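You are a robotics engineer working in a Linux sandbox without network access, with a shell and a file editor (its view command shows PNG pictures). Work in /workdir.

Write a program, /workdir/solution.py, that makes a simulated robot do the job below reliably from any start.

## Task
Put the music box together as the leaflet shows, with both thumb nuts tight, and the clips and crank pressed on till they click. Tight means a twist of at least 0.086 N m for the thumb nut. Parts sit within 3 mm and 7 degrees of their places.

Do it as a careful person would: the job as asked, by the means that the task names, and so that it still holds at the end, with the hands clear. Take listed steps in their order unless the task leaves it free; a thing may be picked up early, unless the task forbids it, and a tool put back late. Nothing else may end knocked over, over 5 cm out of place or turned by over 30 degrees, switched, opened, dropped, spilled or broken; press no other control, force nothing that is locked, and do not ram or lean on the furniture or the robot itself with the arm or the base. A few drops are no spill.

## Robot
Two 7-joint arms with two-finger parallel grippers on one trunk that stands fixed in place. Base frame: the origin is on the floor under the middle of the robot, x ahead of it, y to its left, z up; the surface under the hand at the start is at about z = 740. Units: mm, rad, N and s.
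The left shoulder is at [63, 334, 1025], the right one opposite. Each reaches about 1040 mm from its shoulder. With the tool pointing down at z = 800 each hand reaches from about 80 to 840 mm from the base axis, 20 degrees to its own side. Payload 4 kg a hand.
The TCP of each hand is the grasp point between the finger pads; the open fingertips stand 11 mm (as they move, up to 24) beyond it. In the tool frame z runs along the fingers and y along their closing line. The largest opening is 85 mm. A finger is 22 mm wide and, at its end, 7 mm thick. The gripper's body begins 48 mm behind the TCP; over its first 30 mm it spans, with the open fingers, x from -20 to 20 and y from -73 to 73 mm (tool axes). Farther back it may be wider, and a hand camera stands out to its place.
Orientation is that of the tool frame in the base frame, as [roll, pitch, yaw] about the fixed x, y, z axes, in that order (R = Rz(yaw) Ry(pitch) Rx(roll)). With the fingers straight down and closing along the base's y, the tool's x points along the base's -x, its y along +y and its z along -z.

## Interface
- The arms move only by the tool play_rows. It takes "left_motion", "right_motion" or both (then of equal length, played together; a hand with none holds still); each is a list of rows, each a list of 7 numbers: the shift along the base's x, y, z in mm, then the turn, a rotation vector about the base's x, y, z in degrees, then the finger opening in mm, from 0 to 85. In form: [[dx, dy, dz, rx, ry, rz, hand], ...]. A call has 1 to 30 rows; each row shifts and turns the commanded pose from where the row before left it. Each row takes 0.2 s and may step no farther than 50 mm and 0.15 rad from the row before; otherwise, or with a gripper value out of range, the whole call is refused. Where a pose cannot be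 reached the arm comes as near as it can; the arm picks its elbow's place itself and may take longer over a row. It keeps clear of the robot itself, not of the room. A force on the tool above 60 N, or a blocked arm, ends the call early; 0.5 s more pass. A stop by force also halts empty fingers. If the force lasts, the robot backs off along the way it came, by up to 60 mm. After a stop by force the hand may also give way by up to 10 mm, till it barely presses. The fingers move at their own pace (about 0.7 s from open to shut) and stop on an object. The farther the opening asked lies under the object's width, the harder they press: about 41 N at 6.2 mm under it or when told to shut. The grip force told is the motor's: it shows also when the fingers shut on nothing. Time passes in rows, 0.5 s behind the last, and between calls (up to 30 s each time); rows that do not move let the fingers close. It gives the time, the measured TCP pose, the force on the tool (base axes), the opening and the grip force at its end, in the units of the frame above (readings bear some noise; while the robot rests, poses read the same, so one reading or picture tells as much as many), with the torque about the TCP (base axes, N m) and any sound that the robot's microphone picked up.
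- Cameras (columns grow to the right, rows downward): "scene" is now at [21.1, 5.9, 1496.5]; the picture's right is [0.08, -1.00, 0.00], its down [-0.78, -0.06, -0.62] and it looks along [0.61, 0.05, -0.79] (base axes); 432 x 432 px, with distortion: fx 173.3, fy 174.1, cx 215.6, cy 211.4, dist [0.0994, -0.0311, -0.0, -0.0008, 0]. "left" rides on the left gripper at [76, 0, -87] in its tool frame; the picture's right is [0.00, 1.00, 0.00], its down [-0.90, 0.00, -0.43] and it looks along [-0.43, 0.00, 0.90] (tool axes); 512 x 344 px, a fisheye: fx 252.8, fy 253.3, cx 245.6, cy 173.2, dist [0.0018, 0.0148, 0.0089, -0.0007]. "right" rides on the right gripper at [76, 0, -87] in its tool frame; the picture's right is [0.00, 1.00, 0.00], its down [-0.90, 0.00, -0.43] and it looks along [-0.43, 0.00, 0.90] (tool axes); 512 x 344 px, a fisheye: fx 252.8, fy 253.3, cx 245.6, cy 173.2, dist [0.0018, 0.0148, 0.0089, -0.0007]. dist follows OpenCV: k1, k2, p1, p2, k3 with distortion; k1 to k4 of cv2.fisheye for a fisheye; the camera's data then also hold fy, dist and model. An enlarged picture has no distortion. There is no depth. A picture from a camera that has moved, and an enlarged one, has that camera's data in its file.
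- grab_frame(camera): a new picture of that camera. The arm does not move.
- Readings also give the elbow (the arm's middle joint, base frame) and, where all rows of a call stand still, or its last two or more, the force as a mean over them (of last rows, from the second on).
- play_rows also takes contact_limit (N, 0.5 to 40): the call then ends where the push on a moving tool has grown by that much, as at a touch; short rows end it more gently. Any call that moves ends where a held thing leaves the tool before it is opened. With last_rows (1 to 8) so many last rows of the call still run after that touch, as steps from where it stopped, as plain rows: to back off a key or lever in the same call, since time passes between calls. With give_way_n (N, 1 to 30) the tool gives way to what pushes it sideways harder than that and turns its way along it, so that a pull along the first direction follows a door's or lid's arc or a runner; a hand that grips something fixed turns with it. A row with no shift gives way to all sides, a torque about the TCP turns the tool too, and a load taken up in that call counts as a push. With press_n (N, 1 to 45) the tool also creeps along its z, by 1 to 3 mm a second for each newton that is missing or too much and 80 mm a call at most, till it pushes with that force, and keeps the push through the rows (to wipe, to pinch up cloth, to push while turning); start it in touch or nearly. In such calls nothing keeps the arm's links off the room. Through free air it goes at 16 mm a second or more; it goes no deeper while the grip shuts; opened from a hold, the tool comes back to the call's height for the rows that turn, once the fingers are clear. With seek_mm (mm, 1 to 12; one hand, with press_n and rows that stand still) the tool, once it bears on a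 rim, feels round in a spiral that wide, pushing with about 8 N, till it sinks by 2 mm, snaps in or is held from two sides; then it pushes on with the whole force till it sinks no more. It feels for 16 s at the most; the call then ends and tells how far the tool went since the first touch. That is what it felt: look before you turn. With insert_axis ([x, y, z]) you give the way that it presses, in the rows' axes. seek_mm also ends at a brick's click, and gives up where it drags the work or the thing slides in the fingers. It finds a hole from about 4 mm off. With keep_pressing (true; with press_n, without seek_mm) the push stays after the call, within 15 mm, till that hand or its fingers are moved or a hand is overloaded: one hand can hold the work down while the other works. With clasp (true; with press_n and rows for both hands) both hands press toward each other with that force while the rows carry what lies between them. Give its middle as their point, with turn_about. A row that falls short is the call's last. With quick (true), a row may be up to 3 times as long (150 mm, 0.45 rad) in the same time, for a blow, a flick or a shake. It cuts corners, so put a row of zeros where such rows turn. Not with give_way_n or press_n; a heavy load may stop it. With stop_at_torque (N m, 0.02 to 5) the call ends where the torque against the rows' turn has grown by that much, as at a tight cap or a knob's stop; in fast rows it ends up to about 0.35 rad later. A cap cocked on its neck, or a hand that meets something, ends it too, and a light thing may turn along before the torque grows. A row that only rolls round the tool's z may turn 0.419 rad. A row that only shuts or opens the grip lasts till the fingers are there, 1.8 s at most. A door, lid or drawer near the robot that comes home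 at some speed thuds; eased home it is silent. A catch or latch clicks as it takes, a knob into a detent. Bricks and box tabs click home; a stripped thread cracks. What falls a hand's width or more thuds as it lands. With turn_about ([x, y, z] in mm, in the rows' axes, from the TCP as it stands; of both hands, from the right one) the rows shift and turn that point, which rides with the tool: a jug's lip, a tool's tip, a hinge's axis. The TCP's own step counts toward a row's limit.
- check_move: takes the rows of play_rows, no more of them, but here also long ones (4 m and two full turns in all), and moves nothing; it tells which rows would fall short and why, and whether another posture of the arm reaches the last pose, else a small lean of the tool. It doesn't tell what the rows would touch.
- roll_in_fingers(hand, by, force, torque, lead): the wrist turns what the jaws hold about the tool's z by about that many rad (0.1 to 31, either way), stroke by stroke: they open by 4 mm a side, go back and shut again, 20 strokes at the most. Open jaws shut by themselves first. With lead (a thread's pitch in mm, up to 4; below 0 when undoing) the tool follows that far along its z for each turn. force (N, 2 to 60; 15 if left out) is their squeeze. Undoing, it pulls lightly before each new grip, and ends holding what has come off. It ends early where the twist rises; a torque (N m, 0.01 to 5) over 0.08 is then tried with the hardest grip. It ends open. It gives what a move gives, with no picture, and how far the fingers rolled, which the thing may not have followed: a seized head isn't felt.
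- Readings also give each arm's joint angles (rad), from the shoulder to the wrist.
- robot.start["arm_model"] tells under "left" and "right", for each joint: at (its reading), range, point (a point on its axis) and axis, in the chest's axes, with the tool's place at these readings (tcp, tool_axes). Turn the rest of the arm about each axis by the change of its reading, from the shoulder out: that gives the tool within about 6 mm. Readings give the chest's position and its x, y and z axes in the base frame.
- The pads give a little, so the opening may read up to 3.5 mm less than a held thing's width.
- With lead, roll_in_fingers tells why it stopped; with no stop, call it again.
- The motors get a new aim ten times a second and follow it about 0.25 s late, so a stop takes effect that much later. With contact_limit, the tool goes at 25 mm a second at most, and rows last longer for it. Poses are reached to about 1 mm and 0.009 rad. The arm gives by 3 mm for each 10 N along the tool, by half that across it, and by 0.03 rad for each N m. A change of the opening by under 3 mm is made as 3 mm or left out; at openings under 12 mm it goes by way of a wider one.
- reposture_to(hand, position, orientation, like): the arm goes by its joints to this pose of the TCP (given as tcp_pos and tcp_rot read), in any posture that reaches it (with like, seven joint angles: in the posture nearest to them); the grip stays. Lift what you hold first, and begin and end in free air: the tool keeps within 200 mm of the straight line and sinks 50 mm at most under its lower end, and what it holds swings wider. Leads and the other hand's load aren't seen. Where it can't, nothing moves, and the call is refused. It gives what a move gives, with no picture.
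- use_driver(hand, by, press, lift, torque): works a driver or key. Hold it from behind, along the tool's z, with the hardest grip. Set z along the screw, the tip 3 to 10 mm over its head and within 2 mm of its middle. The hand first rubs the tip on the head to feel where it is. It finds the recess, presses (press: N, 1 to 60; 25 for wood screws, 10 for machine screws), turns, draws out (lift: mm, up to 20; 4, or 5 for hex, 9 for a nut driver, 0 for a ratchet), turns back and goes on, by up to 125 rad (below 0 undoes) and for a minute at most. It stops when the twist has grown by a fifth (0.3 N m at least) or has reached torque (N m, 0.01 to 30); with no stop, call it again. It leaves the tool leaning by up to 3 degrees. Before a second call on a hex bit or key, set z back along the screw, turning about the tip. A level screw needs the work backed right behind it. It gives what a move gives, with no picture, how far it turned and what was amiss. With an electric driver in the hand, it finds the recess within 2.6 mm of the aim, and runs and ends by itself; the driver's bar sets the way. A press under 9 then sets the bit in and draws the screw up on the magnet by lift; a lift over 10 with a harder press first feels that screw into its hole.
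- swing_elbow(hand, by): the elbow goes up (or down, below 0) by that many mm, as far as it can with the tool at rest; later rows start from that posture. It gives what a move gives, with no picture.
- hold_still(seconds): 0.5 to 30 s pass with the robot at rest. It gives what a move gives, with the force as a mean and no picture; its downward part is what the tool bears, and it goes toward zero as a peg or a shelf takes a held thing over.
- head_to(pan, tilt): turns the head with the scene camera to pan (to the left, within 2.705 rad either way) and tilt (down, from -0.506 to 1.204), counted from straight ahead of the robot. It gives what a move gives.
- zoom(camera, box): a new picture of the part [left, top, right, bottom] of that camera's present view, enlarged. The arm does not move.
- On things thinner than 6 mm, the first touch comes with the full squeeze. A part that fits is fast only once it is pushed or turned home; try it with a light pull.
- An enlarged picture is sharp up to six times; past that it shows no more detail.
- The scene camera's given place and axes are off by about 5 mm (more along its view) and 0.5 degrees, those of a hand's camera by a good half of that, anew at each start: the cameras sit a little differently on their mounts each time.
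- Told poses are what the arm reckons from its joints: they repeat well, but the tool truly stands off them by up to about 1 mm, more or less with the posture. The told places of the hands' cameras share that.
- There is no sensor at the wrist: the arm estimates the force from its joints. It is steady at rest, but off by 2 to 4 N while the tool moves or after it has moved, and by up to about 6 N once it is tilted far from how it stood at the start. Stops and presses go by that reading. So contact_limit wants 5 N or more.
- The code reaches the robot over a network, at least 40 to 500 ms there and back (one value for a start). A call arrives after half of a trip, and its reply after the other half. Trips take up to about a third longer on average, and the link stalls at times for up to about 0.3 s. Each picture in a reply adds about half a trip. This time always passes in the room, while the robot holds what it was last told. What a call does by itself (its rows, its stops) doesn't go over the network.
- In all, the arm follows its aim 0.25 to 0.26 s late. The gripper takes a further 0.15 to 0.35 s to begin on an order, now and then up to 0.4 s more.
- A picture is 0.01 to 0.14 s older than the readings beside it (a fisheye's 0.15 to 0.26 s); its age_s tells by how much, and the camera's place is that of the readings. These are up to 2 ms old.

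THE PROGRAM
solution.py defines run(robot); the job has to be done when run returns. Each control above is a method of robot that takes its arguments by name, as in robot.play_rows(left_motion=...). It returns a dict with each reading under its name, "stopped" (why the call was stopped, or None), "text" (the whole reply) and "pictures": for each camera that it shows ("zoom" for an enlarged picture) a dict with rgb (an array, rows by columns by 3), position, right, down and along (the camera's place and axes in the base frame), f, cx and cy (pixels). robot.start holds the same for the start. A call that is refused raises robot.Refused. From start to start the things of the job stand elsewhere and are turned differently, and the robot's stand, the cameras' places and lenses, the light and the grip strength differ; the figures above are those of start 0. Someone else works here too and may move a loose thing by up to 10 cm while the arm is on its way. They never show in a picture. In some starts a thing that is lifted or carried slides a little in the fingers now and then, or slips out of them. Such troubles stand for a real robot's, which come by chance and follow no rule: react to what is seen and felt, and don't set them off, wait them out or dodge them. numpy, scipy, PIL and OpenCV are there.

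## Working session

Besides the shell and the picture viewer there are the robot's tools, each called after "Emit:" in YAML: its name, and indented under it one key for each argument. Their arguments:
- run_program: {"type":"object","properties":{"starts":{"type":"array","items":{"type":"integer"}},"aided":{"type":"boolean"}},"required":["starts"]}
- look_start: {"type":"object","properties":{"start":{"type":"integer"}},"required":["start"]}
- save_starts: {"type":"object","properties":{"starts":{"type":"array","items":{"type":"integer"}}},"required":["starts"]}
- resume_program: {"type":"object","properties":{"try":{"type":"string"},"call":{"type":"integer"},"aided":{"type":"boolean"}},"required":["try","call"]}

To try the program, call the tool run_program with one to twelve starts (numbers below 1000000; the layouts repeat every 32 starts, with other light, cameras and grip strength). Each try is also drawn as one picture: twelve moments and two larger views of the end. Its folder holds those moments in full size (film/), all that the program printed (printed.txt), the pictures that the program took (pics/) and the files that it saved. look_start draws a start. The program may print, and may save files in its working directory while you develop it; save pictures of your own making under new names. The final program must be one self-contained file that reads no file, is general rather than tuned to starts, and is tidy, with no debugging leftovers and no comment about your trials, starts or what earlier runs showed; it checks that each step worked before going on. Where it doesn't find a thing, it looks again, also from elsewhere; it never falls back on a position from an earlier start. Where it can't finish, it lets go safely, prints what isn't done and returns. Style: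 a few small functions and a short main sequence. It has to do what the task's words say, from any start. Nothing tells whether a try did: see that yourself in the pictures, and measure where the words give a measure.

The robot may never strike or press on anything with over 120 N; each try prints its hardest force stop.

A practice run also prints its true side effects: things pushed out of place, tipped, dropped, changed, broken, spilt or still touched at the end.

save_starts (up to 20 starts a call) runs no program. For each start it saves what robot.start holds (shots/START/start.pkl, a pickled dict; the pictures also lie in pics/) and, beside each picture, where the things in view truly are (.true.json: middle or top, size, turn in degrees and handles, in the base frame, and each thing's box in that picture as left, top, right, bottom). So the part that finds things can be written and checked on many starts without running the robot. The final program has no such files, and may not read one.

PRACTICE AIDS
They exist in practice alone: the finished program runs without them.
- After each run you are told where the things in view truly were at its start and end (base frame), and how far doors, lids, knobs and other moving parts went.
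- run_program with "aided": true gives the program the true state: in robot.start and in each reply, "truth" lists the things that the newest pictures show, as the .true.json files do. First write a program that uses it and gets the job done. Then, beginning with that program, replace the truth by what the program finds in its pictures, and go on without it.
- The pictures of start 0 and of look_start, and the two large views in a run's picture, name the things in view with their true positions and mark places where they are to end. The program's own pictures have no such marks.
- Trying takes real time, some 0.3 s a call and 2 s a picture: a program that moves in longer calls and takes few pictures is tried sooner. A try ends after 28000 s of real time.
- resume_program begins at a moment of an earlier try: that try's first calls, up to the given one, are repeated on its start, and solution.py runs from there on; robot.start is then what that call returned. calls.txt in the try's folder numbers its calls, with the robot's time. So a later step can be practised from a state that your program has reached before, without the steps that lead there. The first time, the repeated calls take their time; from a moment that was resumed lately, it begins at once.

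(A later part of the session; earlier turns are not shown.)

```bash
cd /workdir && cat src/50_planning.py src/60_bench.py
```

```text
# ---------------------------------------------------------------- planning

PLAY = 3.5      # room between each open finger and the part
DETOUR = 1.5    # the cost of setting a part down on its way


class Terrain:
    """How high things stand over each square millimetre of the table."""
    CORNER, SIZE = np.array([-350, -650]), np.array([800, 1300])

    def __init__(self, things):
        top = np.full(self.SIZE, -8, np.float32)
        points = np.vstack([apply(pose, shape.cloud) for shape, pose in things])
        np.maximum.at(top, self.cells(points), points[:, 2])
        self.tops = {0: cv2.morphologyEx(top, cv2.MORPH_CLOSE, np.ones((9, 9)))}

    def cells(self, points):
        return tuple(np.moveaxis(np.clip(points[..., :2] - self.CORNER + 0.5, 0, self.SIZE - 1).astype(int), -1, 0))

    def room(self, poses, points, margin):
        """For each pose, the least height of some points over what stands within a margin of them."""
        if poses.ndim > 2 and len(poses) > 200:
            return np.concatenate([self.room(half, points, margin) for half in np.array_split(poses, 2)])
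        if margin not in self.tops:
            self.tops[margin] = cv2.dilate(self.tops[0], cv2.getStructuringElement(cv2.MORPH_ELLIPSE, (2 * margin + 1,) * 2))
        points = apply(poses, points)
        return (points[..., 2] - self.tops[margin][self.cells(points)]).min(-1)

    def crowding(self, tools, width, play):
        """How near the hand, open by some play round a width, comes to things on its way down to poses; endless if it hits."""
        cost = np.zeros(len(tools))
        for points, margin, least in zip(hand_points(width, play), (1, 4, 12), (0.8, 2, 8)):
            left = cost < np.inf
            cost[left] += 0.5 * beyond(self.room(tools[left], points, margin), 3 * least, least)
            cost[left] += 0.3 * (self.room(tools[left], points, 2 * margin + 2) < 0)
        return cost

    def effort(self, arm, tools, width, play=PLAY):
        """How hard it is for an arm to come down to tool poses; endless where it can't."""
        cost = beyond(between(-tools[..., :3, 2], Z), 0, 68) + 1.5 * beyond(np.abs(tools[..., 2, 1]), 0, 0.75)
        for pose in arm.shunned:
            cost += 2 * (norm((tools - pose)[..., :2, 3]) < 60) * (1 + (apart(tools, pose) < 25))
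        for height in (0, 50):
            cost[cost < np.inf] += arm.strain(raised(tools[cost < np.inf], height)) / 2
        cost[cost < np.inf] += self.crowding(tools[cost < np.inf], width, play)
        return cost


@cache
def grasps_of(kind):
    """The ways to hold a kind of part: the tool's poses in its frame, the widths, and how poorly each one holds."""
    found, cloud = [], Shape(kind.shape.solids, 1.2).cloud
    choices = range(0, 360, 15), range(-9, 10, 3), (-2.5, -1, 1, 3, 5, 7.5, 11, 15)
    pitch, aside, deep = np.array(list(itertools.product(*choices))).T
    for middle, line, width in ((np.array(m), line, w) for m, lines, w in kind.pinches for line in lines):
        pinch, tip = frame(middle) @ tipping(Y, line), tip_of(width)
        tools = turn(Y, pitch) @ frame(np.outer(aside, X) + np.outer(deep - tip, Z))
        points = apply(inv(pinch), cloud)
        *faces, proud = (apply(inv(tools), points[chosen][::chosen.sum() // 300 + 1]) for chosen in (
            *(np.abs(points[:, 1] - side * width / 2) < 0.5 for side in (1, -1)), np.abs(points[:, 1]) > width / 2 + 0.8))
        free = ~((np.abs(proud[..., 0]) < 12.5) & (proud[..., 2] < tip + 1.5)).any(1)
        depths = [np.where(np.abs(face[free, :, 0]) < 10, tip - face[free, :, 2], 0) for face in faces]
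        held = np.array([(np.abs(depth - 19) < 18).sum(1) for depth in depths])
        share = (held / held.max(1, keepdims=True, initial=1)).min(0)
        cost = 2.2 * beyond(share, 1, 0.1) + 1.5 * beyond(depths[0].max(1), 17, 0) + 0.03 * np.abs(aside[free])
        found += [(pinch @ tool, width, c) for tool, c in zip(tools[free], cost) if c < np.inf]
    return tuple(map(np.array, zip(*found)))


def efforts(arms, terrain, kind, pose, chosen=True):
    """The effort of holding a part at a pose: for each of its twins, each arm and each of the chosen grasps."""
    grasps, widths, _ = grasps_of(kind)
    cost = np.full((len(kind.twins), len(arms), len(grasps)), np.inf)
    for (i, arm), width in itertools.product(enumerate(arms), set(widths)):
        these = chosen & (widths == width)
        cost[:, i, these] = terrain.effort(arm, (pose @ kind.twins)[:, None] @ grasps[these], width)
    return cost


def rests_for(kind, terrain, pose):
    """Poses in which a part can be set down, on the freest places along the mat: as it usually lies, or as it does now."""
    room = np.minimum(cv2.distanceTransform(np.uint8(np.abs(terrain.tops[0]) < 1), cv2.DIST_L2, 5), kind.shape.radius + 50)
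    cells = np.argwhere(room > 0.8 * kind.shape.radius + 8)
    places, room = cells + terrain.CORNER, room[tuple(cells.T)]
    places = {tuple(places[np.argmax(room - norm(places - (-120, y)) / 3)]) for y in range(-280, 281, 140)}
    poses, usual = [], between((pose @ kind.twins)[:, None, 2, :3], np.array(kind.rests)).min() < 25
    for up in kind.rests if usual else [*kind.rests, pose[2, :3]]:
        upright = kind.axis is not None and abs(dot(kind.axis, up)) > 0.99
        poses += [frame((*place, 0)) @ spin @ resting(kind.shape, up) for place in places for spin in spins(1 if upright else 8)]
    return np.array(poses)


@dataclass
class Move:
    """A way to take a part somewhere."""
    cost: float
    arm: Arm
    grasp: np.ndarray   # the tool's pose in the part's frame
    width: float
    end: np.ndarray     # the part's pose at the end
    last: bool          # whether that is its goal


def plan(arms, terrain, kind, start, goals, onward):
    """The best next move of a part, given the cost of bringing it to each goal with each arm and grasp.

    Where no grasp serves both ends well, the part first goes to a rest, to be taken anew by either hand.
    """
    grasps, widths, poorness = grasps_of(kind)
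    start = raised(start, np.clip(-terrain.room(start, kind.shape.cloud, 0), 0, 2))
    ends, taking = list(goals), efforts(arms, terrain, kind, start) + poorness
    if taking.min() + onward.min() + DETOUR < (taking + onward.min(0)).min():
        useful = (np.minimum(taking.min(0), onward.min(0)).min(0) < np.inf) | (RANDOM.random(len(grasps)) < 0.15)
        rests = list(rests_for(kind, terrain, start))
        leaving, retaking = (np.array([efforts(arms, terrain, kind, raised(rest, drop), useful).min(0) for rest in rests])
                             for drop in (3, 0))
        ends, leaving = ends + rests, np.minimum(leaving + 1, retaking)
        for _ in range(3):
            from_rests = (retaking + poorness + onward.min(0)).min((1, 2), keepdims=True)
            onward = np.concatenate([onward[:len(goals)], leaving + DETOUR + from_rests])
    cost = taking + onward.min(0)
    twin, side, index = np.unravel_index(np.argmin(cost), cost.shape)
    arm, grasp, end = arms[side], kind.twins[twin] @ grasps[index], np.argmin(onward[:, side, index])
    poses = ends[end] @ kind.twins
    pose = poses[np.argmin(terrain.effort(arm, raised(poses, 3) @ grasp, widths[index]))]
    return Move(cost.min(), arm, grasp, widths[index], pose, end < len(goals))


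def backed(tool, distance):
    """The tool drawn back from a part: as nearly upward as the pads can slide."""
    return frame(distance * unit(Z - tool[2, 1] * tool[:3, 1])) @ tool


def touches(point, direction):
    """Tool poses in which the shut fingers' tips push on a point in a direction."""
    leans = turn(Y, np.arange(-75, 76, 15))
    contacts = np.outer(np.sign(leans[:, 2, 0].round(3)), 11 * X) + tip_of(0) * Z
    return (frame(point) @ tipping(Z, direction) @ spins(12)[:, None] @ leans @ frame(-contacts)).reshape(-1, 4, 4)


def straight(arm, start, end):
    """Poses on the straight line between two, turning the way round that the wrist allows."""
    lean = tipping(start[:3, 2], end[:3, 2])
    roll = np.degrees(angle_about(end[:3, 2], (lean @ start)[:3, 0], end[:3, 0]))
    twist, ways = np.r_[rotvec(lean), (end - start)[:3, 3]], []
    for angle in (roll, roll - np.copysign(360, roll)):
        shares = np.linspace(0, 1, int(max(norm(twist[3:]) / 34, np.hypot(angle, apart(lean, frame())) / 8)) + 2)
        ways.append(nudged(start, shares[:, None] * twist, start[:3, 3]) @ turn(Z, shares * angle))
    return min(ways, key=lambda way: np.abs(np.unwrap(arm.posture(way)[0][:, 6])).max())


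def route(arm, terrain, end, load=()):
    """A way for the hand, and the points of its load, up, across and down to a pose."""
    start, points = arm.pose, np.vstack([*hand_points(round(arm.read('finger_gap'), -1), 3), *load])
    halfway = straight(arm, start, end)
    halfway = halfway[len(halfway) // 2]
    upright = frame(halfway[:3, 3], (tipping(halfway[:3, 2], -Z) @ halfway)[:3, :3])
    options = []
    for stops in ([], [upright], *([frame(back * X) @ pose for pose in poses]
                                   for back in (80, -80, -160) for poses in ([upright], [start, end], [start, upright, end]))):
        poses = [start, *stops, end]
        way = np.concatenate([straight(arm, a, b) for a, b in zip(poses, poses[1:])])
        lift = np.maximum(20 - terrain.room(way, points, 20), 0)
        steps = np.maximum(np.abs(np.subtract.outer(*[np.arange(len(way))] * 2)) - 2, 0)
        way = arm.eased(raised(way, (lift - 12 * steps).max(1)))
        strain = np.minimum(arm.strain(way), 30)
        options.append((strain.max() + strain.mean() + lift.max() / 100 + len(way) / 15, [*way, end]))
    return min(options, key=lambda option: option[0])[1]


def viewpoint(arm, terrain, screens, point, distance, shunned=(), facing=O):
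    """A tool pose from which, and from a little to either side of which, the hand's camera sees a point or a face."""
    bearing, slant = np.array(list(itertools.product(range(0, 360, 45), (12, 24, 36)))).T
    cameras = frame(point) @ turn(Z, bearing) @ turn(Y, slant) @ frame(distance * Z)
    tools, eyes = cameras[:, None] @ spins(18) @ turn(X, 172) @ inv(arm.mount), cameras[:, :3, 3]
    around = point + 12 * np.array([X, Y, -X, -Y]) + 6 * Z
    poorness = 3 * np.array([screened(screens, around, eye).mean() for eye in eyes]) + np.abs(slant - 24) / 30
    squarely = unit(eyes - point) @ facing
    poorness += sum(2 * (norm(eyes - eye) < 120) for eye in shunned) - 2 * squarely - 8 * np.abs(squarely)
    cost = sum(terrain.effort(arm, tools @ frame(side * Y + 25 * Z), OPEN, 0) for side in (-STEREO, STEREO))
    cost += apart(tools, arm.pose) / 200 + poorness[:, None]
    if cost.min() == np.inf:
        raise Trouble('no camera can be brought over the place')
    return tools[np.unravel_index(np.argmin(cost), cost.shape)]


# ---------------------------------------------------------------- what is known of the table

STEREO = 42
TABLE = np.array([(-290, -600, -2), (260, 600, -2)])
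CASE_TOP = np.array([(-75, -110, 46), (90, 110, 46)])
KIT = {CYLINDER: 1, COMB: 1, BLOCK: 1, DRAWER: 1, COVER: 1, FLYWHEEL: 1, CRANK: 1, NUT: 2, CLIP: 2}


@dataclass(eq=False)
class Part:
    kind: Kind
    pose: np.ndarray
    measured: bool = False
    fitted: bool = False

    @property
    def middle(self):
        return apply(self.pose, self.kind.shape.middle)

    def among(self, parts):
        return any(other.kind is self.kind and norm(other.middle - self.middle) < 12 for other in parts)


class Bench:
    def __init__(self, robot):
        self.link = Link(robot)
        self.head, self.arms = Camera(self.link, 'scene'), [Arm(self.link, name) for name in ('left', 'right')]
        self.fixtures, self.parts, self.mistakes, self.last_seen = [(BOARD, frame())], [], [], {}
        self.case, self.busy = frame(), list(self.arms)
        self.poor_eyes = []     # from where a look has been of no use in this step
        self.doubts = []        # the parts, as they then lay, that a hand has given up on in this step
        self.hold = None        # what a hand holds
        self.offered = None     # what has been brought to its seat, and may be in it

    def things(self, but=None):
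        return [(CASE, self.case), *self.fixtures, *((part.kind.shape, part.pose) for part in self.parts if part is not but)]

    def screens(self, margin, but=None):
        return [(shape.opaque, pose, margin) for shape, pose in self.things(but)]

    def nearest_arm(self, point):
        return min(self.arms, key=lambda arm: norm(apply(arm.base, arm.shoulder) - point) - 60 * (arm in self.busy))

    def clear(self, but=None):
        """Sends the arms, or all but one, aside."""
        for arm in self.busy:
            if arm is not but:
                if arm.pose[2, 3] < 150:
                    arm.glide(*route(arm, Terrain(self.things()), arm.home))
                arm.go_home()
        self.busy = [but] if but else []

    def travel(self, arm, tool, gap=0):
        """Takes a hand, with what it holds, over everything to a pose; it arrives with the fingers at a gap."""
        self.clear(arm)
        part, load = (self.hold.part, [self.hold.load()]) if self.hold else (None, [])
        terrain = Terrain(self.things(part))
        rise = 20 - terrain.room(arm.pose, hand_points(0, 0)[0], 20)
        if gap < arm.gap and rise > 0:
            arm.glide(backed(arm.pose, rise), pace=10)
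        arm.raise_elbow()
        arm.set_gap(min(gap, arm.gap))
        arm.glide(*route(arm, terrain, tool, load))
        arm.set_gap(gap)

    def head_pictures(self):
        self.clear()
        sights = apply(inv(self.head.base @ self.head_pose), np.array([(-35, y, 10) for y in (420, 140, -140, -420)]))
        return [self.head.zoom(sight[:2] / sight[2], 0) for sight in sights]

    def hand_pictures(self, point, radius, but=None, arm=None, sides=(-STEREO, STEREO), facing=O):
        """Pictures of a ball of space, from a little apart, and not from where a look has been of no use."""
        arm, views = arm or self.nearest_arm(point), []
        distance = np.clip(1.5 * radius + 130, 235, 380)
        tool = viewpoint(arm, Terrain(self.things()), self.screens(2, but), point, distance, self.poor_eyes, facing)
        for side in sides:
            self.travel(arm, tool @ frame(side * Y), OPEN)
            views.append(arm.picture(point, radius))
        return views

    def find_board(self):
        """Finds the board with the case, and the leaflet behind it, with the head."""
        self.clear()
        for pan, tilt in ((0, 0.85), (0.4, 0.8), (-0.4, 0.8)):
            self.link.call('head_to', pan=pan, tilt=tilt)
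            view = self.head.zoom(np.zeros(2), 0.72)
            self.head_pose = inv(self.head.base) @ view.pose
            case, score = best(spot(CASE, 'walnut', [Z], view, np.array([(300, -700, 0), (1100, 700, 0)])))
            if score > 0.5:
                both = Shape(CASE.solids + BOARD.solids, 5)
                kit, score = best(match(both, levelled(case) @ spin, [view], (0.3, 0.3, 2, 8, 8, 8), 'mat', 2)
                                  for spin in spins(2))
            if score > 0.55:
                self.head.base, view.pose = inv(kit) @ self.head.base, inv(kit) @ view.pose
                for arm in self.arms:
                    arm.base = inv(levelled(kit)) @ arm.base
                return self.find_leaflet(view)
        raise Trouble('the case is nowhere to be seen')

    def find_leaflet(self, view):
        finds = spot(LEAFLET, 'steel', [turn(Y, -30)[:3, 2]] * 4, view, np.array([(120, -700, -2), (1200, 700, 0)]))
        leaflet, score = best(find for find in finds if apply(find[0], LEAFLET.cloud)[:, 0].min() > 100)
        self.fixtures += [(LEAFLET, leaflet)] if score > 0.5 else []

    def align(self, arm):
        """Finds how an arm's camera sits, and where the kit is for that arm."""
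        for y in (230, 330, 160):
            self.travel(arm, viewpoint(arm, Terrain(self.things()), [], np.array([-40, y * arm.outward, 0]), 300), OPEN)
            if arm.calibrate():
                views = self.hand_pictures(apply(self.case, 45 * Z), 135, arm=arm)
                case, score = match(CASE, self.case, views, (0.01, 0.01, 1, 7, 7, 2), 'walnut')
                if score > 0.55:
                    arm.base = self.case @ inv(raised(levelled(case), case[2, 3])) @ arm.base
                    return
                self.poor_eyes.append(views[0].eye)
                self.sight_case(views)
        raise Trouble(f'the {arm.name} camera does not show the fingers and the case clearly')

    def sight_case(self, views):
        """Where the case is for the arm that took some pictures. It may slide on the mat, so note is taken of it."""
        views, case, score = behind(views, self.screens(2)[2:]), None, 0.5
        for turned, shifted, colour in ((0.4, 1.5, None), (4, 15, 'walnut'), (12, 50, 'walnut')):
            if score < 0.62:
                found = match(CASE, self.case, views, (0.3, 0.3, turned, shifted, shifted, 1.5), colour, fine=0.5)
                case, score = best([(case, score + 0.05 * bool(colour)), found])
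        if case is None:
            raise Trouble('the case is not to be seen')
        self.move_case(case)
        return raised(case, -case[2, 3] / 2)    # one picture tells its height no better than the mat does

    def find_case(self):
        """Looks at the case afresh, since a mishap may have pushed it far."""
        views = self.hand_pictures(apply(self.case, 45 * Z), 190)
        with suppress(Trouble):
            return self.sight_case(views)
        case, score = best(spot(CASE, 'walnut', [Z], views[0], TABLE + 2 * Z))
        if score > 0.4:
            self.move_case(min(case @ spins(2), key=lambda case: apart(case, self.case)))
        return self.sight_case(views)

    def move_case(self, case):
        for part in (part for part in self.parts if part.fitted):
            part.pose = levelled(case) @ inv(self.case) @ part.pose
        self.case = levelled(case)

    def doubt(self, part):
        """Takes note that a part has to be measured anew; tells whether that has been done before where it lies."""
        part.measured, again = False, part.among(self.doubts)
        self.doubts.append(copy.copy(part))
        return again

    def missing(self, kind):
        return KIT[kind] - sum(part.kind is kind for part in self.parts)

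    def sort_out(self, views, least, areas=(TABLE,)):
        """Takes note of the missing parts that pictures seem to show, the large ones first."""
        for kind in filter(self.missing, KIT):
            finds = [find for view, area in itertools.product(behind(views, self.screens(3)), areas)
                     for find in spot(kind.shape, kind.colour, kind.rests + kind.ups, view, area)]
            for pose, score in sorted(finds, key=lambda find: -find[1]):
                part = Part(kind, pose)
                if score > least and self.missing(kind) and not part.among(self.parts + self.mistakes):
                    self.parts.append(part)

    def inspect(self, part):
        """Measures a part's pose from close by, or strikes it off if it isn't there."""
        kind, pose = part.kind, part.pose
        for _ in range(2):
            middle = Part(kind, pose).middle
            views = behind(self.hand_pictures(middle, kind.shape.radius + 14, part), self.screens(-2, part))
            pose, score = recognise(kind, pose, views)
            if score < 0.4 or norm(Part(kind, pose).middle - middle) < 10:
                break
        if score < 0.55 or Part(kind, pose).among(other for other in self.parts if other is not part):
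            self.lose(part)
            self.mistakes.append(part)
            self.poor_eyes.append(views[0].eye)
        else:
            part.pose, part.measured = self.slot_right(part, pose) if kind is COVER else kind.like(pose, frame()), True

    def slot_right(self, cover, pose):
        """A pose of the cover, turned half round if the other end shows the slot more clearly."""
        def clarity(pose):
            return slot_clarity(pose, *self.hand_pictures(apply(pose, np.array(SLOT)), 45, cover, sides=[0], facing=-pose[:3, 1]))

        cover.pose = pose
        return max(pose @ spins(2), key=clarity)

    def lose(self, part):
        self.parts.remove(part)
        self.last_seen[part.kind] = part.middle * (1, 1, 0)

    def searches(self, kind):
        """Yields pictures, ever more thorough ones, with the least score that counts in them and where to look."""
        if kind in self.last_seen:
            yield self.hand_pictures(self.last_seen[kind], 160), 0.55, (TABLE, CASE_TOP)
        yield self.head_pictures(), 0.45, (TABLE,)
        for y, x in itertools.product((0, 220, 440, -220, -440), (-150, 90)):
            yield self.hand_pictures(np.array([x, y, 0]), 180, sides=[0]), 0.5, (TABLE, CASE_TOP)

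    def locate(self, kind):
        """Looks till all parts of a kind are found and measured, or there's nowhere left to look."""
        searches, pictures, self.mistakes = self.searches(kind), None, []
        while True:
            unsure = [part for part in self.parts if part.kind is kind and not part.measured]
            for part in unsure:
                self.inspect(part)
            if not self.missing(kind):
                return
            pictures = pictures if pictures and unsure else next(searches, None)
            if not pictures:
                return
            self.sort_out(*pictures)
```

```bash
cd /workdir && ls runs/046_start99 | grep -v '^d[0-9]' ; cat runs/046_start99/printed.txt | tail -30; grep -n 'PLAN\|TROUBLE' runs/046_start99/log.txt | cut -c1-220; cat dbg.py
```

```text
calls.txt
film
film.png
log.txt
pics
printed.txt
solution.py
Trying again: the bearing clip is not in its seat.
Trying again: no hand can get at the thumb nut as it lies.
Trying again: no hand can get at the thumb nut as it lies.
Trying again: no hand can get at the thumb nut as it lies.
Trying again: no hand can get at the thumb nut as it lies.
Trying again: no hand can get at the thumb nut as it lies.
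Trying again: no hand can get at the thumb nut as it lies.
Trying again: no hand can get at the thumb nut as it lies.
Trying again: no hand can get at the thumb nut as it lies.
Trying again: no hand can get at the thumb nut as it lies.
Stopped: no hand can get at the thumb nut as it lies. Not fitted: thumb nut, thumb nut, trinket drawer, crank, clear cover.
94:PLAN pin cylinder cost 2.95 left w31.4 last=True from [ 55. 302.  24.] tilts 41 30 end [18. -6. 70.] cpu 1
124:PLAN bearing clip cost 5.23 left w33.4 last=False from [-92. 292.   6.] tilts 4 0 end [-120.  322.    6.] cpu 26
145:PLAN bearing clip cost 3.29 left w33.4 last=True from [-118.  316.    5.] tilts 40 60 end [18. 50. 71.] cpu 26
191:TROUBLE the bearing clip is not in its seat
199:PLAN bearing clip cost 1.91 left w33.4 last=True from [16. 53. 75.] tilts 45 45 end [18. 48. 71.] cpu 0
234:PLAN bearing clip cost 4.39 right w33.4 last=True from [-211.  352.    4.] tilts 50 60 end [ 16. -61.  71.] cpu 13
273:PLAN flywheel cost 0.10 left w22.0 last=True from [-157.   11.   19.] tilts 15 15 end [-26.  69.  46.] cpu 2
303:PLAN comb block cost 0.73 left w70 last=True from [-22. 435.   8.] tilts 16 15 end [-33.  -8.  56.] cpu 1
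337:PLAN steel comb cost 1.14 left w70 last=True from [-129.  211.   10.] tilts 16 15 end [-34.  -8.  71.] cpu 0
374:TROUBLE no hand can get at the thumb nut as it lies
388:TROUBLE no hand can get at the thumb nut as it lies
406:TROUBLE no hand can get at the thumb nut as it lies
424:TROUBLE no hand can get at the thumb nut as it lies
442:TROUBLE no hand can get at the thumb nut as it lies
460:TROUBLE no hand can get at the thumb nut as it lies
474:TROUBLE no hand can get at the thumb nut as it lies
488:TROUBLE no hand can get at the thumb nut as it lies
497:TROUBLE no hand can get at the thumb nut as it lies
511:TROUBLE no hand can get at the thumb nut as it lies
# ---- development hooks (not part of the final program)
import pickle, time as _time, traceback
from PIL import Image
np.set_printoptions(precision=2,suppress=True,linewidth=200)
_LOG=open('log.txt','w'); _N=[0]; _CALLS=[0]; _T0=_time.process_time()
def log(*a): print(*a,file=_LOG,flush=True)
def brief(p): return f'{p[:3,3]} r{np.degrees(rotvec(p))}'
def _draw(view,items,size=512):
    im=(255*(view.rgb/255)**.75).astype(np.uint8); k=size/im.shape[0]; im=cv2.resize(im,None,fx=k,fy=k)
    for shape,pose in items:
        p,t,w=shape.outline(apply(inv(pose),view.eye)); p=apply(pose,p); s=view.shows(p)
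        for (u,v),ww in zip((view.project(p[s])+.5)*k-.5,w[s]): cv2.circle(im,(int(u*16),int(v*16)),9,(0,255,0) if ww>.9 else (255,0,255),-1,cv2.LINE_AA,4)
    return im
def shot(view,items,name):
    _N[0]+=1; im=_draw(view,items); cv2.putText(im,f'{_N[0]} {name}',(4,18),0,.6,(255,255,0),2); Image.fromarray(im).save(f'd{_N[0]:03d}.jpg',quality=88); return _N[0]
_NAMES={id(k.shape):k.name.split()[-1] for k in KIT}; _NAMES.update({id(CASE):'case',id(BOARD):'board'})
_depth=[0]
def _wrap(f):
    def g(shape,pose,views,*a,**k):
        _depth[0]+=1
        try: r=f(shape,pose,views,*a,**k)
        finally: _depth[0]-=1
        if _depth[0]==0:
            sh=getattr(shape,'shape',shape); nm=_NAMES.get(id(sh),'other')
            n=shot(views[-1],[(sh,r[0])],f'{nm} {r[1]:.2f}')
            kind=[k for k in KIT if k.shape is sh]; q=kind[0].like(r[0],pose) if kind else r[0]
            tw=twist_between(pose,q,apply(pose,sh.middle))
            log(f'  d{n} {f.__name__} {nm} {r[1]:.2f} at {apply(q,sh.middle)} moved {tw[3:]} {np.degrees(tw[:3])}')
            pickle.dump(dict(name=nm,prior=pose,pose=r[0],score=r[1],args=a,views=[dict(mat=v.usual_mat,pose=v.pose,f=v.f,centre=v.centre,rgb=v.rgb.astype(np.uint8),tool=getattr(v,'tool',None),
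              screens=[(s.boxes,s.rods,p,m) for s,p,m in v.screens]) for v in views]),open(f'd{n:03d}.pkl','wb')) if KEEP else 0
        return r
    return g
KEEP=False
match=_wrap(match); recognise=_wrap(recognise)
_in_hand=in_hand
def in_hand(kind,pose,view):
    def match(shape,p,views):
        q,s=_in_hand(kind,pose,view); return view.tool@q,s
    q,s=_wrap(match)(kind.shape,view.tool@pose,[view.within(inv(view.tool))]); return inv(view.tool)@q,s
_SEEN={}
def _truth(r):
    try:
        T=r.get('truth') or []; T=T.get('things',T) if isinstance(T,dict) else T
        for t in T:
            p=np.array(t.get('centre',t.get('middle')),float); old=_SEEN.setdefault(t['name'],[])
            if not any(norm(p-q)<3.5 for q in old):
                old.append(p); log('  TRUTH',t['name'],apply(_ARMS[0].base,p).round(),{k:v for k,v in t.items() if 'yaw' in k or 'tilt' in k})
    except Exception as e: log('  truth?',e,str(r.get('truth'))[:200])
_fb=Bench.find_board
def find_board(self): _fb(self); _SEEN.clear(); log('LEAF',[apply(p,np.array([0,0,150.])).round() for s,p in self.fixtures[1:]],'kit',inv(self.arms[0].base)[:3,3].round())
Bench.find_board=find_board
_call=Link.call
def _logged(self,name,**a):
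    _CALLS[0]+=1
    try: r=_call(self,name,**a)
    except Trouble as t: log('  REFUSED',t); raise
    _truth(r)
    if name not in('zoom','head_to'):
        side=a.get('hand') or ('left' if 'left_motion' in a else 'right'); arm=[x for x in _ARMS if x.name==side][0]
        rows=np.array(a.get(side+'_motion',[[0]*7])); opts={k:v for k,v in a.items() if k not in('left_motion','right_motion','position','orientation','like','hand')}
        extra={k:(v[:75] if isinstance(v,str) else v) for k,v in r.items() if not k.startswith(('left','right','chest','head','stopped in')) and k not in('text','pictures','t','truth') and v}
        extra.update({'REACH':str(v)[:90] for k,v in r.items() if 'reach' in k})
        dj=(np.array(arm.read('joint angles'))-arm.posture(arm.pose)[0]+np.pi)%(2*np.pi)-np.pi
        log(f'{_CALLS[0]} {side[0]} {name[:4]} n{len(rows)} d{rows[:,:3].sum(0)} -> {arm.pose[:3,3]} F{np.array(arm.read("force")).round(1)} g{arm.read("finger_gap"):.1f}/{arm.read("grip_force"):.0f} dj{np.abs(dj).max():.2f}',opts or '',extra or '')
    return r
Link.call=_logged
_ARMS=[]; _ainit=Arm.__init__
def _ai(self,*a): _ainit(self,*a); _ARMS.append(self)
Arm.__init__=_ai
_choose=choose
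def choose(bench,seat):
    t=_time.process_time(); part,m=_choose(bench,seat)
    log(f'PLAN {seat.kind.name} cost {m.cost:.2f} {m.arm.name} w{m.width} last={m.last} from {part.middle.round()} tilts {between(-(part.pose@m.grasp)[:3,2],Z):.0f} {between(-(m.end@m.grasp)[:3,2],Z):.0f} end {m.end[:3,3].round()} cpu {_time.process_time()-t:.0f}'); return part,m
_insist=insist
def insist(bench,step,*a):
    log('=====',step.__name__,*[getattr(getattr(x,'kind',x),'name','') for x in a],'t',bench.link.readings['t']); return _insist(bench,step,*a)
_tinit=Trouble.__init__
def _ti(self,*a): _tinit(self,*a); log('TROUBLE',*a)
Trouble.__init__=_ti
_run=run
def run(robot):
    try: _run(robot)
    except Exception: log(traceback.format_exc()); print('crash')
    log('cpu',_time.process_time()-_T0)
```

```bash
cd /workdir && grep -n ' nut ' runs/046_start99/log.txt | grep ' d[0-9]' | cut -c1-170; sed -n '337,345p;372,442p' runs/046_start99/log.txt | cut -c1-200
```

```text
65:  d17 recognise nut 0.94 at [  7.99 319.07   7.97] moved [-0.73 -0.21  2.06] [ 1.75 -1.67  0.03]
68:  d18 recognise nut 0.92 at [-219.1   228.88   -0.53] moved [ 10.21   4.83 -10.1 ] [-0.05 -3.42  0.01]
71:  d19 recognise nut 0.92 at [-218.44  228.22    0.44] moved [ 0.67 -0.65  0.97] [ 0.07 -0.06  0.  ]
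381:  d104 recognise nut 0.94 at [  8.81 317.97   7.9 ] moved [ 0.81 -1.1  -0.07] [-0.35  0.16 -0.01]
396:  d106 recognise nut 0.77 at [ 16.01 322.25   8.21] moved [39.54 17.68  0.32] [0.69 1.33 0.  ]
399:  d107 recognise nut 0.92 at [ 16.24 322.37   7.57] moved [ 0.22  0.12 -0.64] [ 0.73 -0.73 -0.01]
414:  d109 recognise nut 0.94 at [ 18.2  321.6    8.24] moved [34.3  12.62  0.67] [-0.2   0.31  0.01]
417:  d110 recognise nut 0.94 at [ 17.41 322.04   7.72] moved [-0.79  0.44 -0.52] [0.12 0.67 0.01]
432:  d112 recognise nut 0.93 at [ 21.71 317.8    8.45] moved [36.64  9.15  0.73] [-0.38 -0.45 -0.  ]
435:  d113 recognise nut 0.93 at [ 21.12 317.75   7.88] moved [-0.59 -0.06 -0.57] [0.33 0.22 0.  ]
450:  d115 recognise nut 0.89 at [ 15.58 318.44  11.98] moved [26.79 14.09  4.1 ] [ 5.09 88.81  1.49]
453:  d116 recognise nut 0.86 at [ 15.64 318.1   11.72] moved [ 0.06 -0.33 -0.24] [0.01 0.17 0.06]
468:  d118 recognise nut 0.03 at [-12.82 310.4    8.13] moved [ 3.88  5.69 -3.6 ] [ -2.06 -43.37 -67.52]
473:  d119 recognise nut 0.80 at [ 37.75 329.37  11.36] moved [ 0.55 -1.2   1.53] [7.05 2.99 2.5 ]
481:  d121 recognise nut 0.92 at [-218.73  228.38    0.06] moved [-0.28  0.16 -0.38] [ 0.06 -0.04  0.  ]
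496:  d123 recognise nut 0.92 at [-240.88  204.36    0.58] moved [2.6  0.73 0.52] [-0.08 -0.09 -0.  ]
504:  d125 recognise nut 0.93 at [-240.99  204.13    0.29] moved [-0.11 -0.23 -0.29] [-0.24  0.28 -0.01]
PLAN steel comb cost 1.14 left w70 last=True from [-129.  211.   10.] tilts 16 15 end [-34.  -8.  71.] cpu 0
348 l play n3 d[0. 0. 0.] -> [-96.61 -36.92 184.4 ] F[ 2.2 -0.5  0.3] g85.3/0 dj0.06  
349 l play n12 d[ -40.48  249.21 -116.85] -> [-144.16  211.79   68.  ] F[1.7 2.3 2.1] g85.3/0 dj0.25  
  d93 match comb 0.90 at [-128.87  211.03   10.85] moved [ 0.57 -0.41  0.37] [-0.04  0.15 -0.22]
351 l play n2 d[  0.91  -0.95 -15.04] -> [-143.41  210.01   52.9 ] F[ 0.4  0.9 -0.4] g85.3/0 dj0.26  
352 l play n14 d[  0.22   0.99 -29.94] -> [-143.25  211.41   22.3 ] F[2.  0.9 1. ] g85.3/0 dj0.32 {'contact_limit': 7} 
353 l play n3 d[0. 0. 0.] -> [-143.25  211.41   22.5 ] F[2.  1.  1.1] g69.8/36 dj0.31  
354 l play n15 d[-0.   -0.05 30.  ] -> [-143.15  211.41   52.1 ] F[ 1.8 -0.5  0.4] g69.8/36 dj0.26 {'contact_limit': 15} 
  d94 match comb 0.87 at [-129.31  211.54   40.65] moved [-0.86  0.42  0.12] [0.03 0.79 0.12]
  d102 match comb 0.80 at [-21.9   -7.04  67.42] moved [ 0.77  0.19 -1.15] [-0.74 -1.2   0.07]
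===== fill thumb nut t 872.1
TROUBLE no hand can get at the thumb nut as it lies
384 l play n14 d[ 0.17  6.31 29.33] -> [-70.2  -14.89 236.3 ] F[ 1.7 -0.5 -1.2] g85.0/0 dj0.15 {'contact_limit': 15} 
385 l play n6 d[-22.77  65.2   71.86] -> [-95.64  49.24 308.1 ] F[3.  1.8 2.1] g85.0/0 dj0.26  
387 l play n6 d[-15.47 -81.91  -3.26] -> [-108.51  -33.24  305.3 ] F[0.8 1.  0.2] g85.0/0 dj0.27  
  d103 match case 0.89 at [ 1.28 -0.04 42.22] moved [ 0.79 -0.7  -0.28] [-0.07 -0.2  -0.11]
389 l play n17 d[ 117.1   398.29 -159.96] -> [ -1.74 368.1  145.4 ] F[2.3 1.1 0.3] g85.0/0 dj0.11  
391 l play n6 d[-17.03 -82.32   2.67] -> [-16.8  285.16 148.3 ] F[-1.1  1.5 -1.5] g85.0/0 dj0.11  
  d104 recognise nut 0.94 at [  8.81 317.97   7.9 ] moved [ 0.81 -1.1  -0.07] [-0.35  0.16 -0.01]
393 l play n3 d[0. 0. 0.] -> [-16.8  285.26 148.2 ] F[-1.   1.5 -1.5] g0.0/27 dj0.11  
394 l play n12 d[ 25.69  34.03 -94.21] -> [  8.57 320.06  53.6 ] F[ 0.2 -0.7  2.1] g0.0/27 dj0.52  
395 l play n9 d[ -0.   0. -15.] -> [  8.16 320.25  40.4 ] F[-0.6  0.1  5.4] g0.0/27 dj0.53 {'contact_limit': 7} 
396 l play n30 d[-16.62  -6.36   0.  ] -> [ -6.2  314.96  39.4 ] F[ 1.2 -0.1  8.5] g0.0/27 dj0.54 {'press_n': 8, 'insert_axis': [-1.3146306970076507e-12, 7.246472396692855e-13, -1.0]} 
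397 l play n30 d[-16.07  -6.15   0.  ] -> [-21.74 308.84  25.7 ] F[6.4 4.1 7.8] g0.0/27 dj0.56 {'press_n': 8, 'insert_axis': [-1.3146306970076507e-12, 7.246472396692855e-13, -1.0]} 
398 l play n1 d[0. 0. 0.] -> [-21.74 308.84  25.7 ] F[6.3 4.1 7.9] g0.0/28 dj0.56 {'press_n': 8, 'insert_axis': [-1.3146306970076507e-12, 7.246472396692855e-13, -1.0]} 
TROUBLE no hand can get at the thumb nut as it lies
399 l play n14 d[-0.29  0.18 30.  ] -> [-26.2  307.11  50.4 ] F[2.1 0.7 0.8] g0.0/27 dj0.54 {'contact_limit': 15} 
400 l play n15 d[-140.78 -270.64  226.31] -> [-159.6   32.2  276.9] F[2.3 0.9 1.6] g0.0/27 dj0.75  
401 l play n3 d[0. 0. 0.] -> [-159.5   32.1  276.7] F[2.7 0.6 1.2] g85.3/0 dj0.76  
403 l play n6 d[ 11.16 -82.39   5.68] -> [-146.07  -50.16  282.5 ] F[2.8 0.1 2.6] g85.3/0 dj0.69  
  d105 match case 0.85 at [ 1.59  0.65 43.65] moved [0.16 0.75 1.15] [-0.06 -0.23  0.07]
405 l play n16 d[  73.85  388.86 -145.87] -> [-82.43 340.7  137.3 ] F[2.  1.6 1.3] g85.3/0 dj0.36  
407 l play n6 d[ 71.35 -40.56  16.12] -> [-10.25 302.04 153.  ] F[ 1.2  0.9 -0.2] g85.3/0 dj0.37  
  d106 recognise nut 0.77 at [ 16.01 322.25   8.21] moved [39.54 17.68  0.32] [0.69 1.33 0.  ]
409 l play n5 d[-31.43  57.06 -16.05] -> [-43.29 358.47 137.6 ] F[0.6 1.1 0.3] g85.3/0 dj0.35  
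411 l play n6 d[ 71.76 -40.66  16.14] -> [ 29.48 319.63 153.4 ] F[ 2.2  0.5 -0.9] g85.3/0 dj0.36  
  d107 recognise nut 0.92 at [ 16.24 322.37   7.57] moved [ 0.22  0.12 -0.64] [ 0.73 -0.73 -0.01]
413 l play n3 d[0. 0. 0.] -> [ 29.39 319.52 153.4 ] F[ 2.4  0.5 -0.9] g0.0/28 dj0.36  
414 l play n6 d[-14.22   6.78 -99.72] -> [ 15.61 325.75  54.1 ] F[1.8 0.4 0.4] g0.0/28 dj0.55  
415 l play n9 d[ -0.   0. -15.] -> [ 15.6  326.15  40.6 ] F[-1.1  0.7  3.2] g0.0/28 dj0.56 {'contact_limit': 7} 
416 l play n30 d[-16.62  -6.36   0.  ] -> [  1.06 320.06  39.9 ] F[1.9 1.  7.6] g0.0/28 dj0.57 {'press_n': 8, 'insert_axis': [-1.3146306970076507e-12, 7.246472396692855e-13, -1.0]} 
417 l play n30 d[-16.07  -6.15   0.  ] -> [-14.51 315.03  25.8 ] F[6.1 2.5 8.3] g0.0/28 dj0.60 {'press_n': 8, 'insert_axis': [-1.3146306970076507e-12, 7.246472396692855e-13, -1.0]} 
418 l play n1 d[0. 0. 0.] -> [-14.51 315.03  25.8 ] F[6.1 2.5 8.4] g0.0/28 dj0.60 {'press_n': 8, 'insert_axis': [-1.3146306970076507e-12, 7.246472396692855e-13, -1.0]} 
TROUBLE no hand can get at the thumb nut as it lies
419 l play n14 d[-0.26  0.16 30.  ] -> [-19.16 313.11  49.9 ] F[ 0.9  1.6 -0.4] g0.0/28 dj0.57 {'contact_limit': 15} 
420 l play n15 d[-147.64 -275.75  226.81] -> [-159.55   33.7   276.8 ] F[2.4 1.8 0.5] g0.0/28 dj0.80  
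421 l play n3 d[0. 0. 0.] -> [-159.73   33.3   276.9 ] F[2.4 1.7 0.5] g85.0/0 dj0.80  
423 l play n6 d[ 11.7  -82.9    5.48] -> [-146.2   -48.96  281.6 ] F[2.6 0.7 1.2] g85.0/0 dj0.73  
  d108 match case 0.84 at [ 1.48  0.56 43.42] moved [-0.28 -0.04  0.92] [ 0.02 -0.19  0.03]
425 l play n16 d[  81.49  391.87 -145.29] -> [-74.14 344.83 136.5 ] F[ 1.2 -0.3  0.5] g85.0/0 dj0.39  
427 l play n6 d[ 70.49 -40.25  16.6 ] -> [ -2.86 305.95 153.1 ] F[0.6 0.6 0.1] g85.0/0 dj0.39  
  d109 recognise nut 0.94 at [ 18.2  321.6    8.24] moved [34.3  12.62  0.67] [-0.2   0.31  0.01]
429 l play n9 d[-46.28   0.46 -16.12] -> [-48.86 305.6  136.5 ] F[2.1 1.6 0.6] g85.0/0 dj0.63  
431 l play n6 d[79.   21.68 17.27] -> [ 29.33 329.03 154.1 ] F[-0.5  0.   1. ] g85.0/0 dj0.62  
  d110 recognise nut 0.94 at [ 17.41 322.04   7.72] moved [-0.79  0.44 -0.52] [0.12 0.67 0.01]
433 l play n3 d[0. 0. 0.] -> [ 29.33 329.03 154.3 ] F[-0.6  0.   1.2] g0.0/26 dj0.62  
434 l play n10 d[ -13.13   -3.08 -100.41] -> [ 16.   326.16  54.3 ] F[1.  0.6 0.8] g0.0/27 dj0.60  
435 l play n9 d[ -0.   0. -15.] -> [ 16.31 325.97  40.8 ] F[1.7 0.5 4.6] g0.0/27 dj0.61 {'contact_limit': 7} 
436 l play n30 d[-16.62  -6.36   0.  ] -> [ -1.07 321.4   38.7 ] F[0.4 2.9 6.6] g0.0/27 dj0.63 {'press_n': 8, 'insert_axis': [-1.3146306970076507e-12, 7.246472396692855e-13, -1.0]} 
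437 l play n30 d[-16.07  -6.15   0.  ] -> [-13.91 315.25  25.9 ] F[5.9 2.7 7.7] g0.0/26 dj0.65 {'press_n': 8, 'insert_axis': [-1.3146306970076507e-12, 7.246472396692855e-13, -1.0]} 
438 l play n1 d[0. 0. 0.] -> [-14.01 315.25  25.9 ] F[5.8 2.7 7.7] g0.0/26 dj0.65 {'press_n': 8, 'insert_axis': [-1.3146306970076507e-12, 7.246472396692855e-13, -1.0]} 
TROUBLE no hand can get at the thumb nut as it lies
439 l play n15 d[-0.36  0.22 30.  ] -> [-18.85 313.01  48.3 ] F[0.3 1.5 0.3] g0.0/26 dj0.62 {'contact_limit': 15} 
440 l play n15 d[-148.08 -275.67  228.41] -> [-159.12   32.92  276.3 ] F[2.8 0.8 2.7] g0.0/27 dj0.85  
441 l play n3 d[0. 0. 0.] -> [-159.13   33.02  276.1 ] F[2.8 0.8 2.7] g85.0/0 dj0.85  
443 l play n6 d[ 10.96 -82.62   6.28] -> [-146.    -48.96  281.8 ] F[ 1.6  2.2 -0.1] g85.0/0 dj0.79  
  d111 match case 0.85 at [ 1.54  0.38 43.71] moved [-0.08 -0.2   1.21] [-0.1  -0.16 -0.04]
445 l play n16 d[  82.46  391.51 -145.34] -> [-74.74 344.81 136.7 ] F[0.3 0.6 1.3] g85.0/0 dj0.43  
447 l play n6 d[ 72.26 -40.61  16.54] -> [ -1.47 306.28 154.  ] F[0.  0.1 0.4] g85.0/0 dj0.44  
  d112 recognise nut 0.93 at [ 21.71 317.8    8.45] moved [36.64  9.15  0.73] [-0.38 -0.45 -0.  ]
449 l play n9 d[-44.27  -3.72 -16.81] -> [-45.44 301.19 136.7 ] F[ 2.1  0.9 -0.8] g85.0/0 dj0.70  
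451 l play n6 d[79.11 22.3  17.27] -> [ 32.43 325.31 153.9 ] F[2.7 0.2 0.9] g85.0/0 dj0.68  
  d113 recognise nut 0.93 at [ 21.12 317.75   7.88] moved [-0.59 -0.06 -0.57] [0.33 0.22 0.  ]
453 l play n3 d[0. 0. 0.] -> [ 32.53 325.31 154.1 ] F[2.6 0.4 0.5] g0.0/28 dj0.68  
454 l play n10 d[ -12.67   -3.67 -100.06] -> [ 20.41 322.08  53.3 ] F[ 2.4 -0.3  1.8] g0.0/29 dj0.63  
455 l play n9 d[ -0.   0. -15.] -> [ 20.63 321.69  40.6 ] F[-0.2 -0.1  3.5] g0.0/28 dj0.64 {'contact_limit': 7} 
456 l play n30 d[-16.62  -6.36   0.  ] -> [  2.49 315.39  31.7 ] F[0.5 0.2 3.7] g0.0/29 dj0.66 {'press_n': 8, 'insert_axis': [-1.3146306970076507e-12, 7.246472396692855e-13, -1.0]} 
457 l play n30 d[-16.07  -6.15   0.  ] -> [-10.79 310.73  26.  ] F[4.8 1.  7.6] g0.0/29 dj0.68 {'press_n': 8, 'insert_axis': [-1.3146306970076507e-12, 7.246472396692855e-13, -1.0]} 
458 l play n1 d[0. 0. 0.] -> [-10.79 310.73  26.  ] F[4.8 1.  7.5] g0.0/29 dj0.68 {'press_n': 8, 'insert_axis': [-1.3146306970076507e-12, 7.246472396692855e-13, -1.0]} 
TROUBLE no hand can get at the thumb nut as it lies
```

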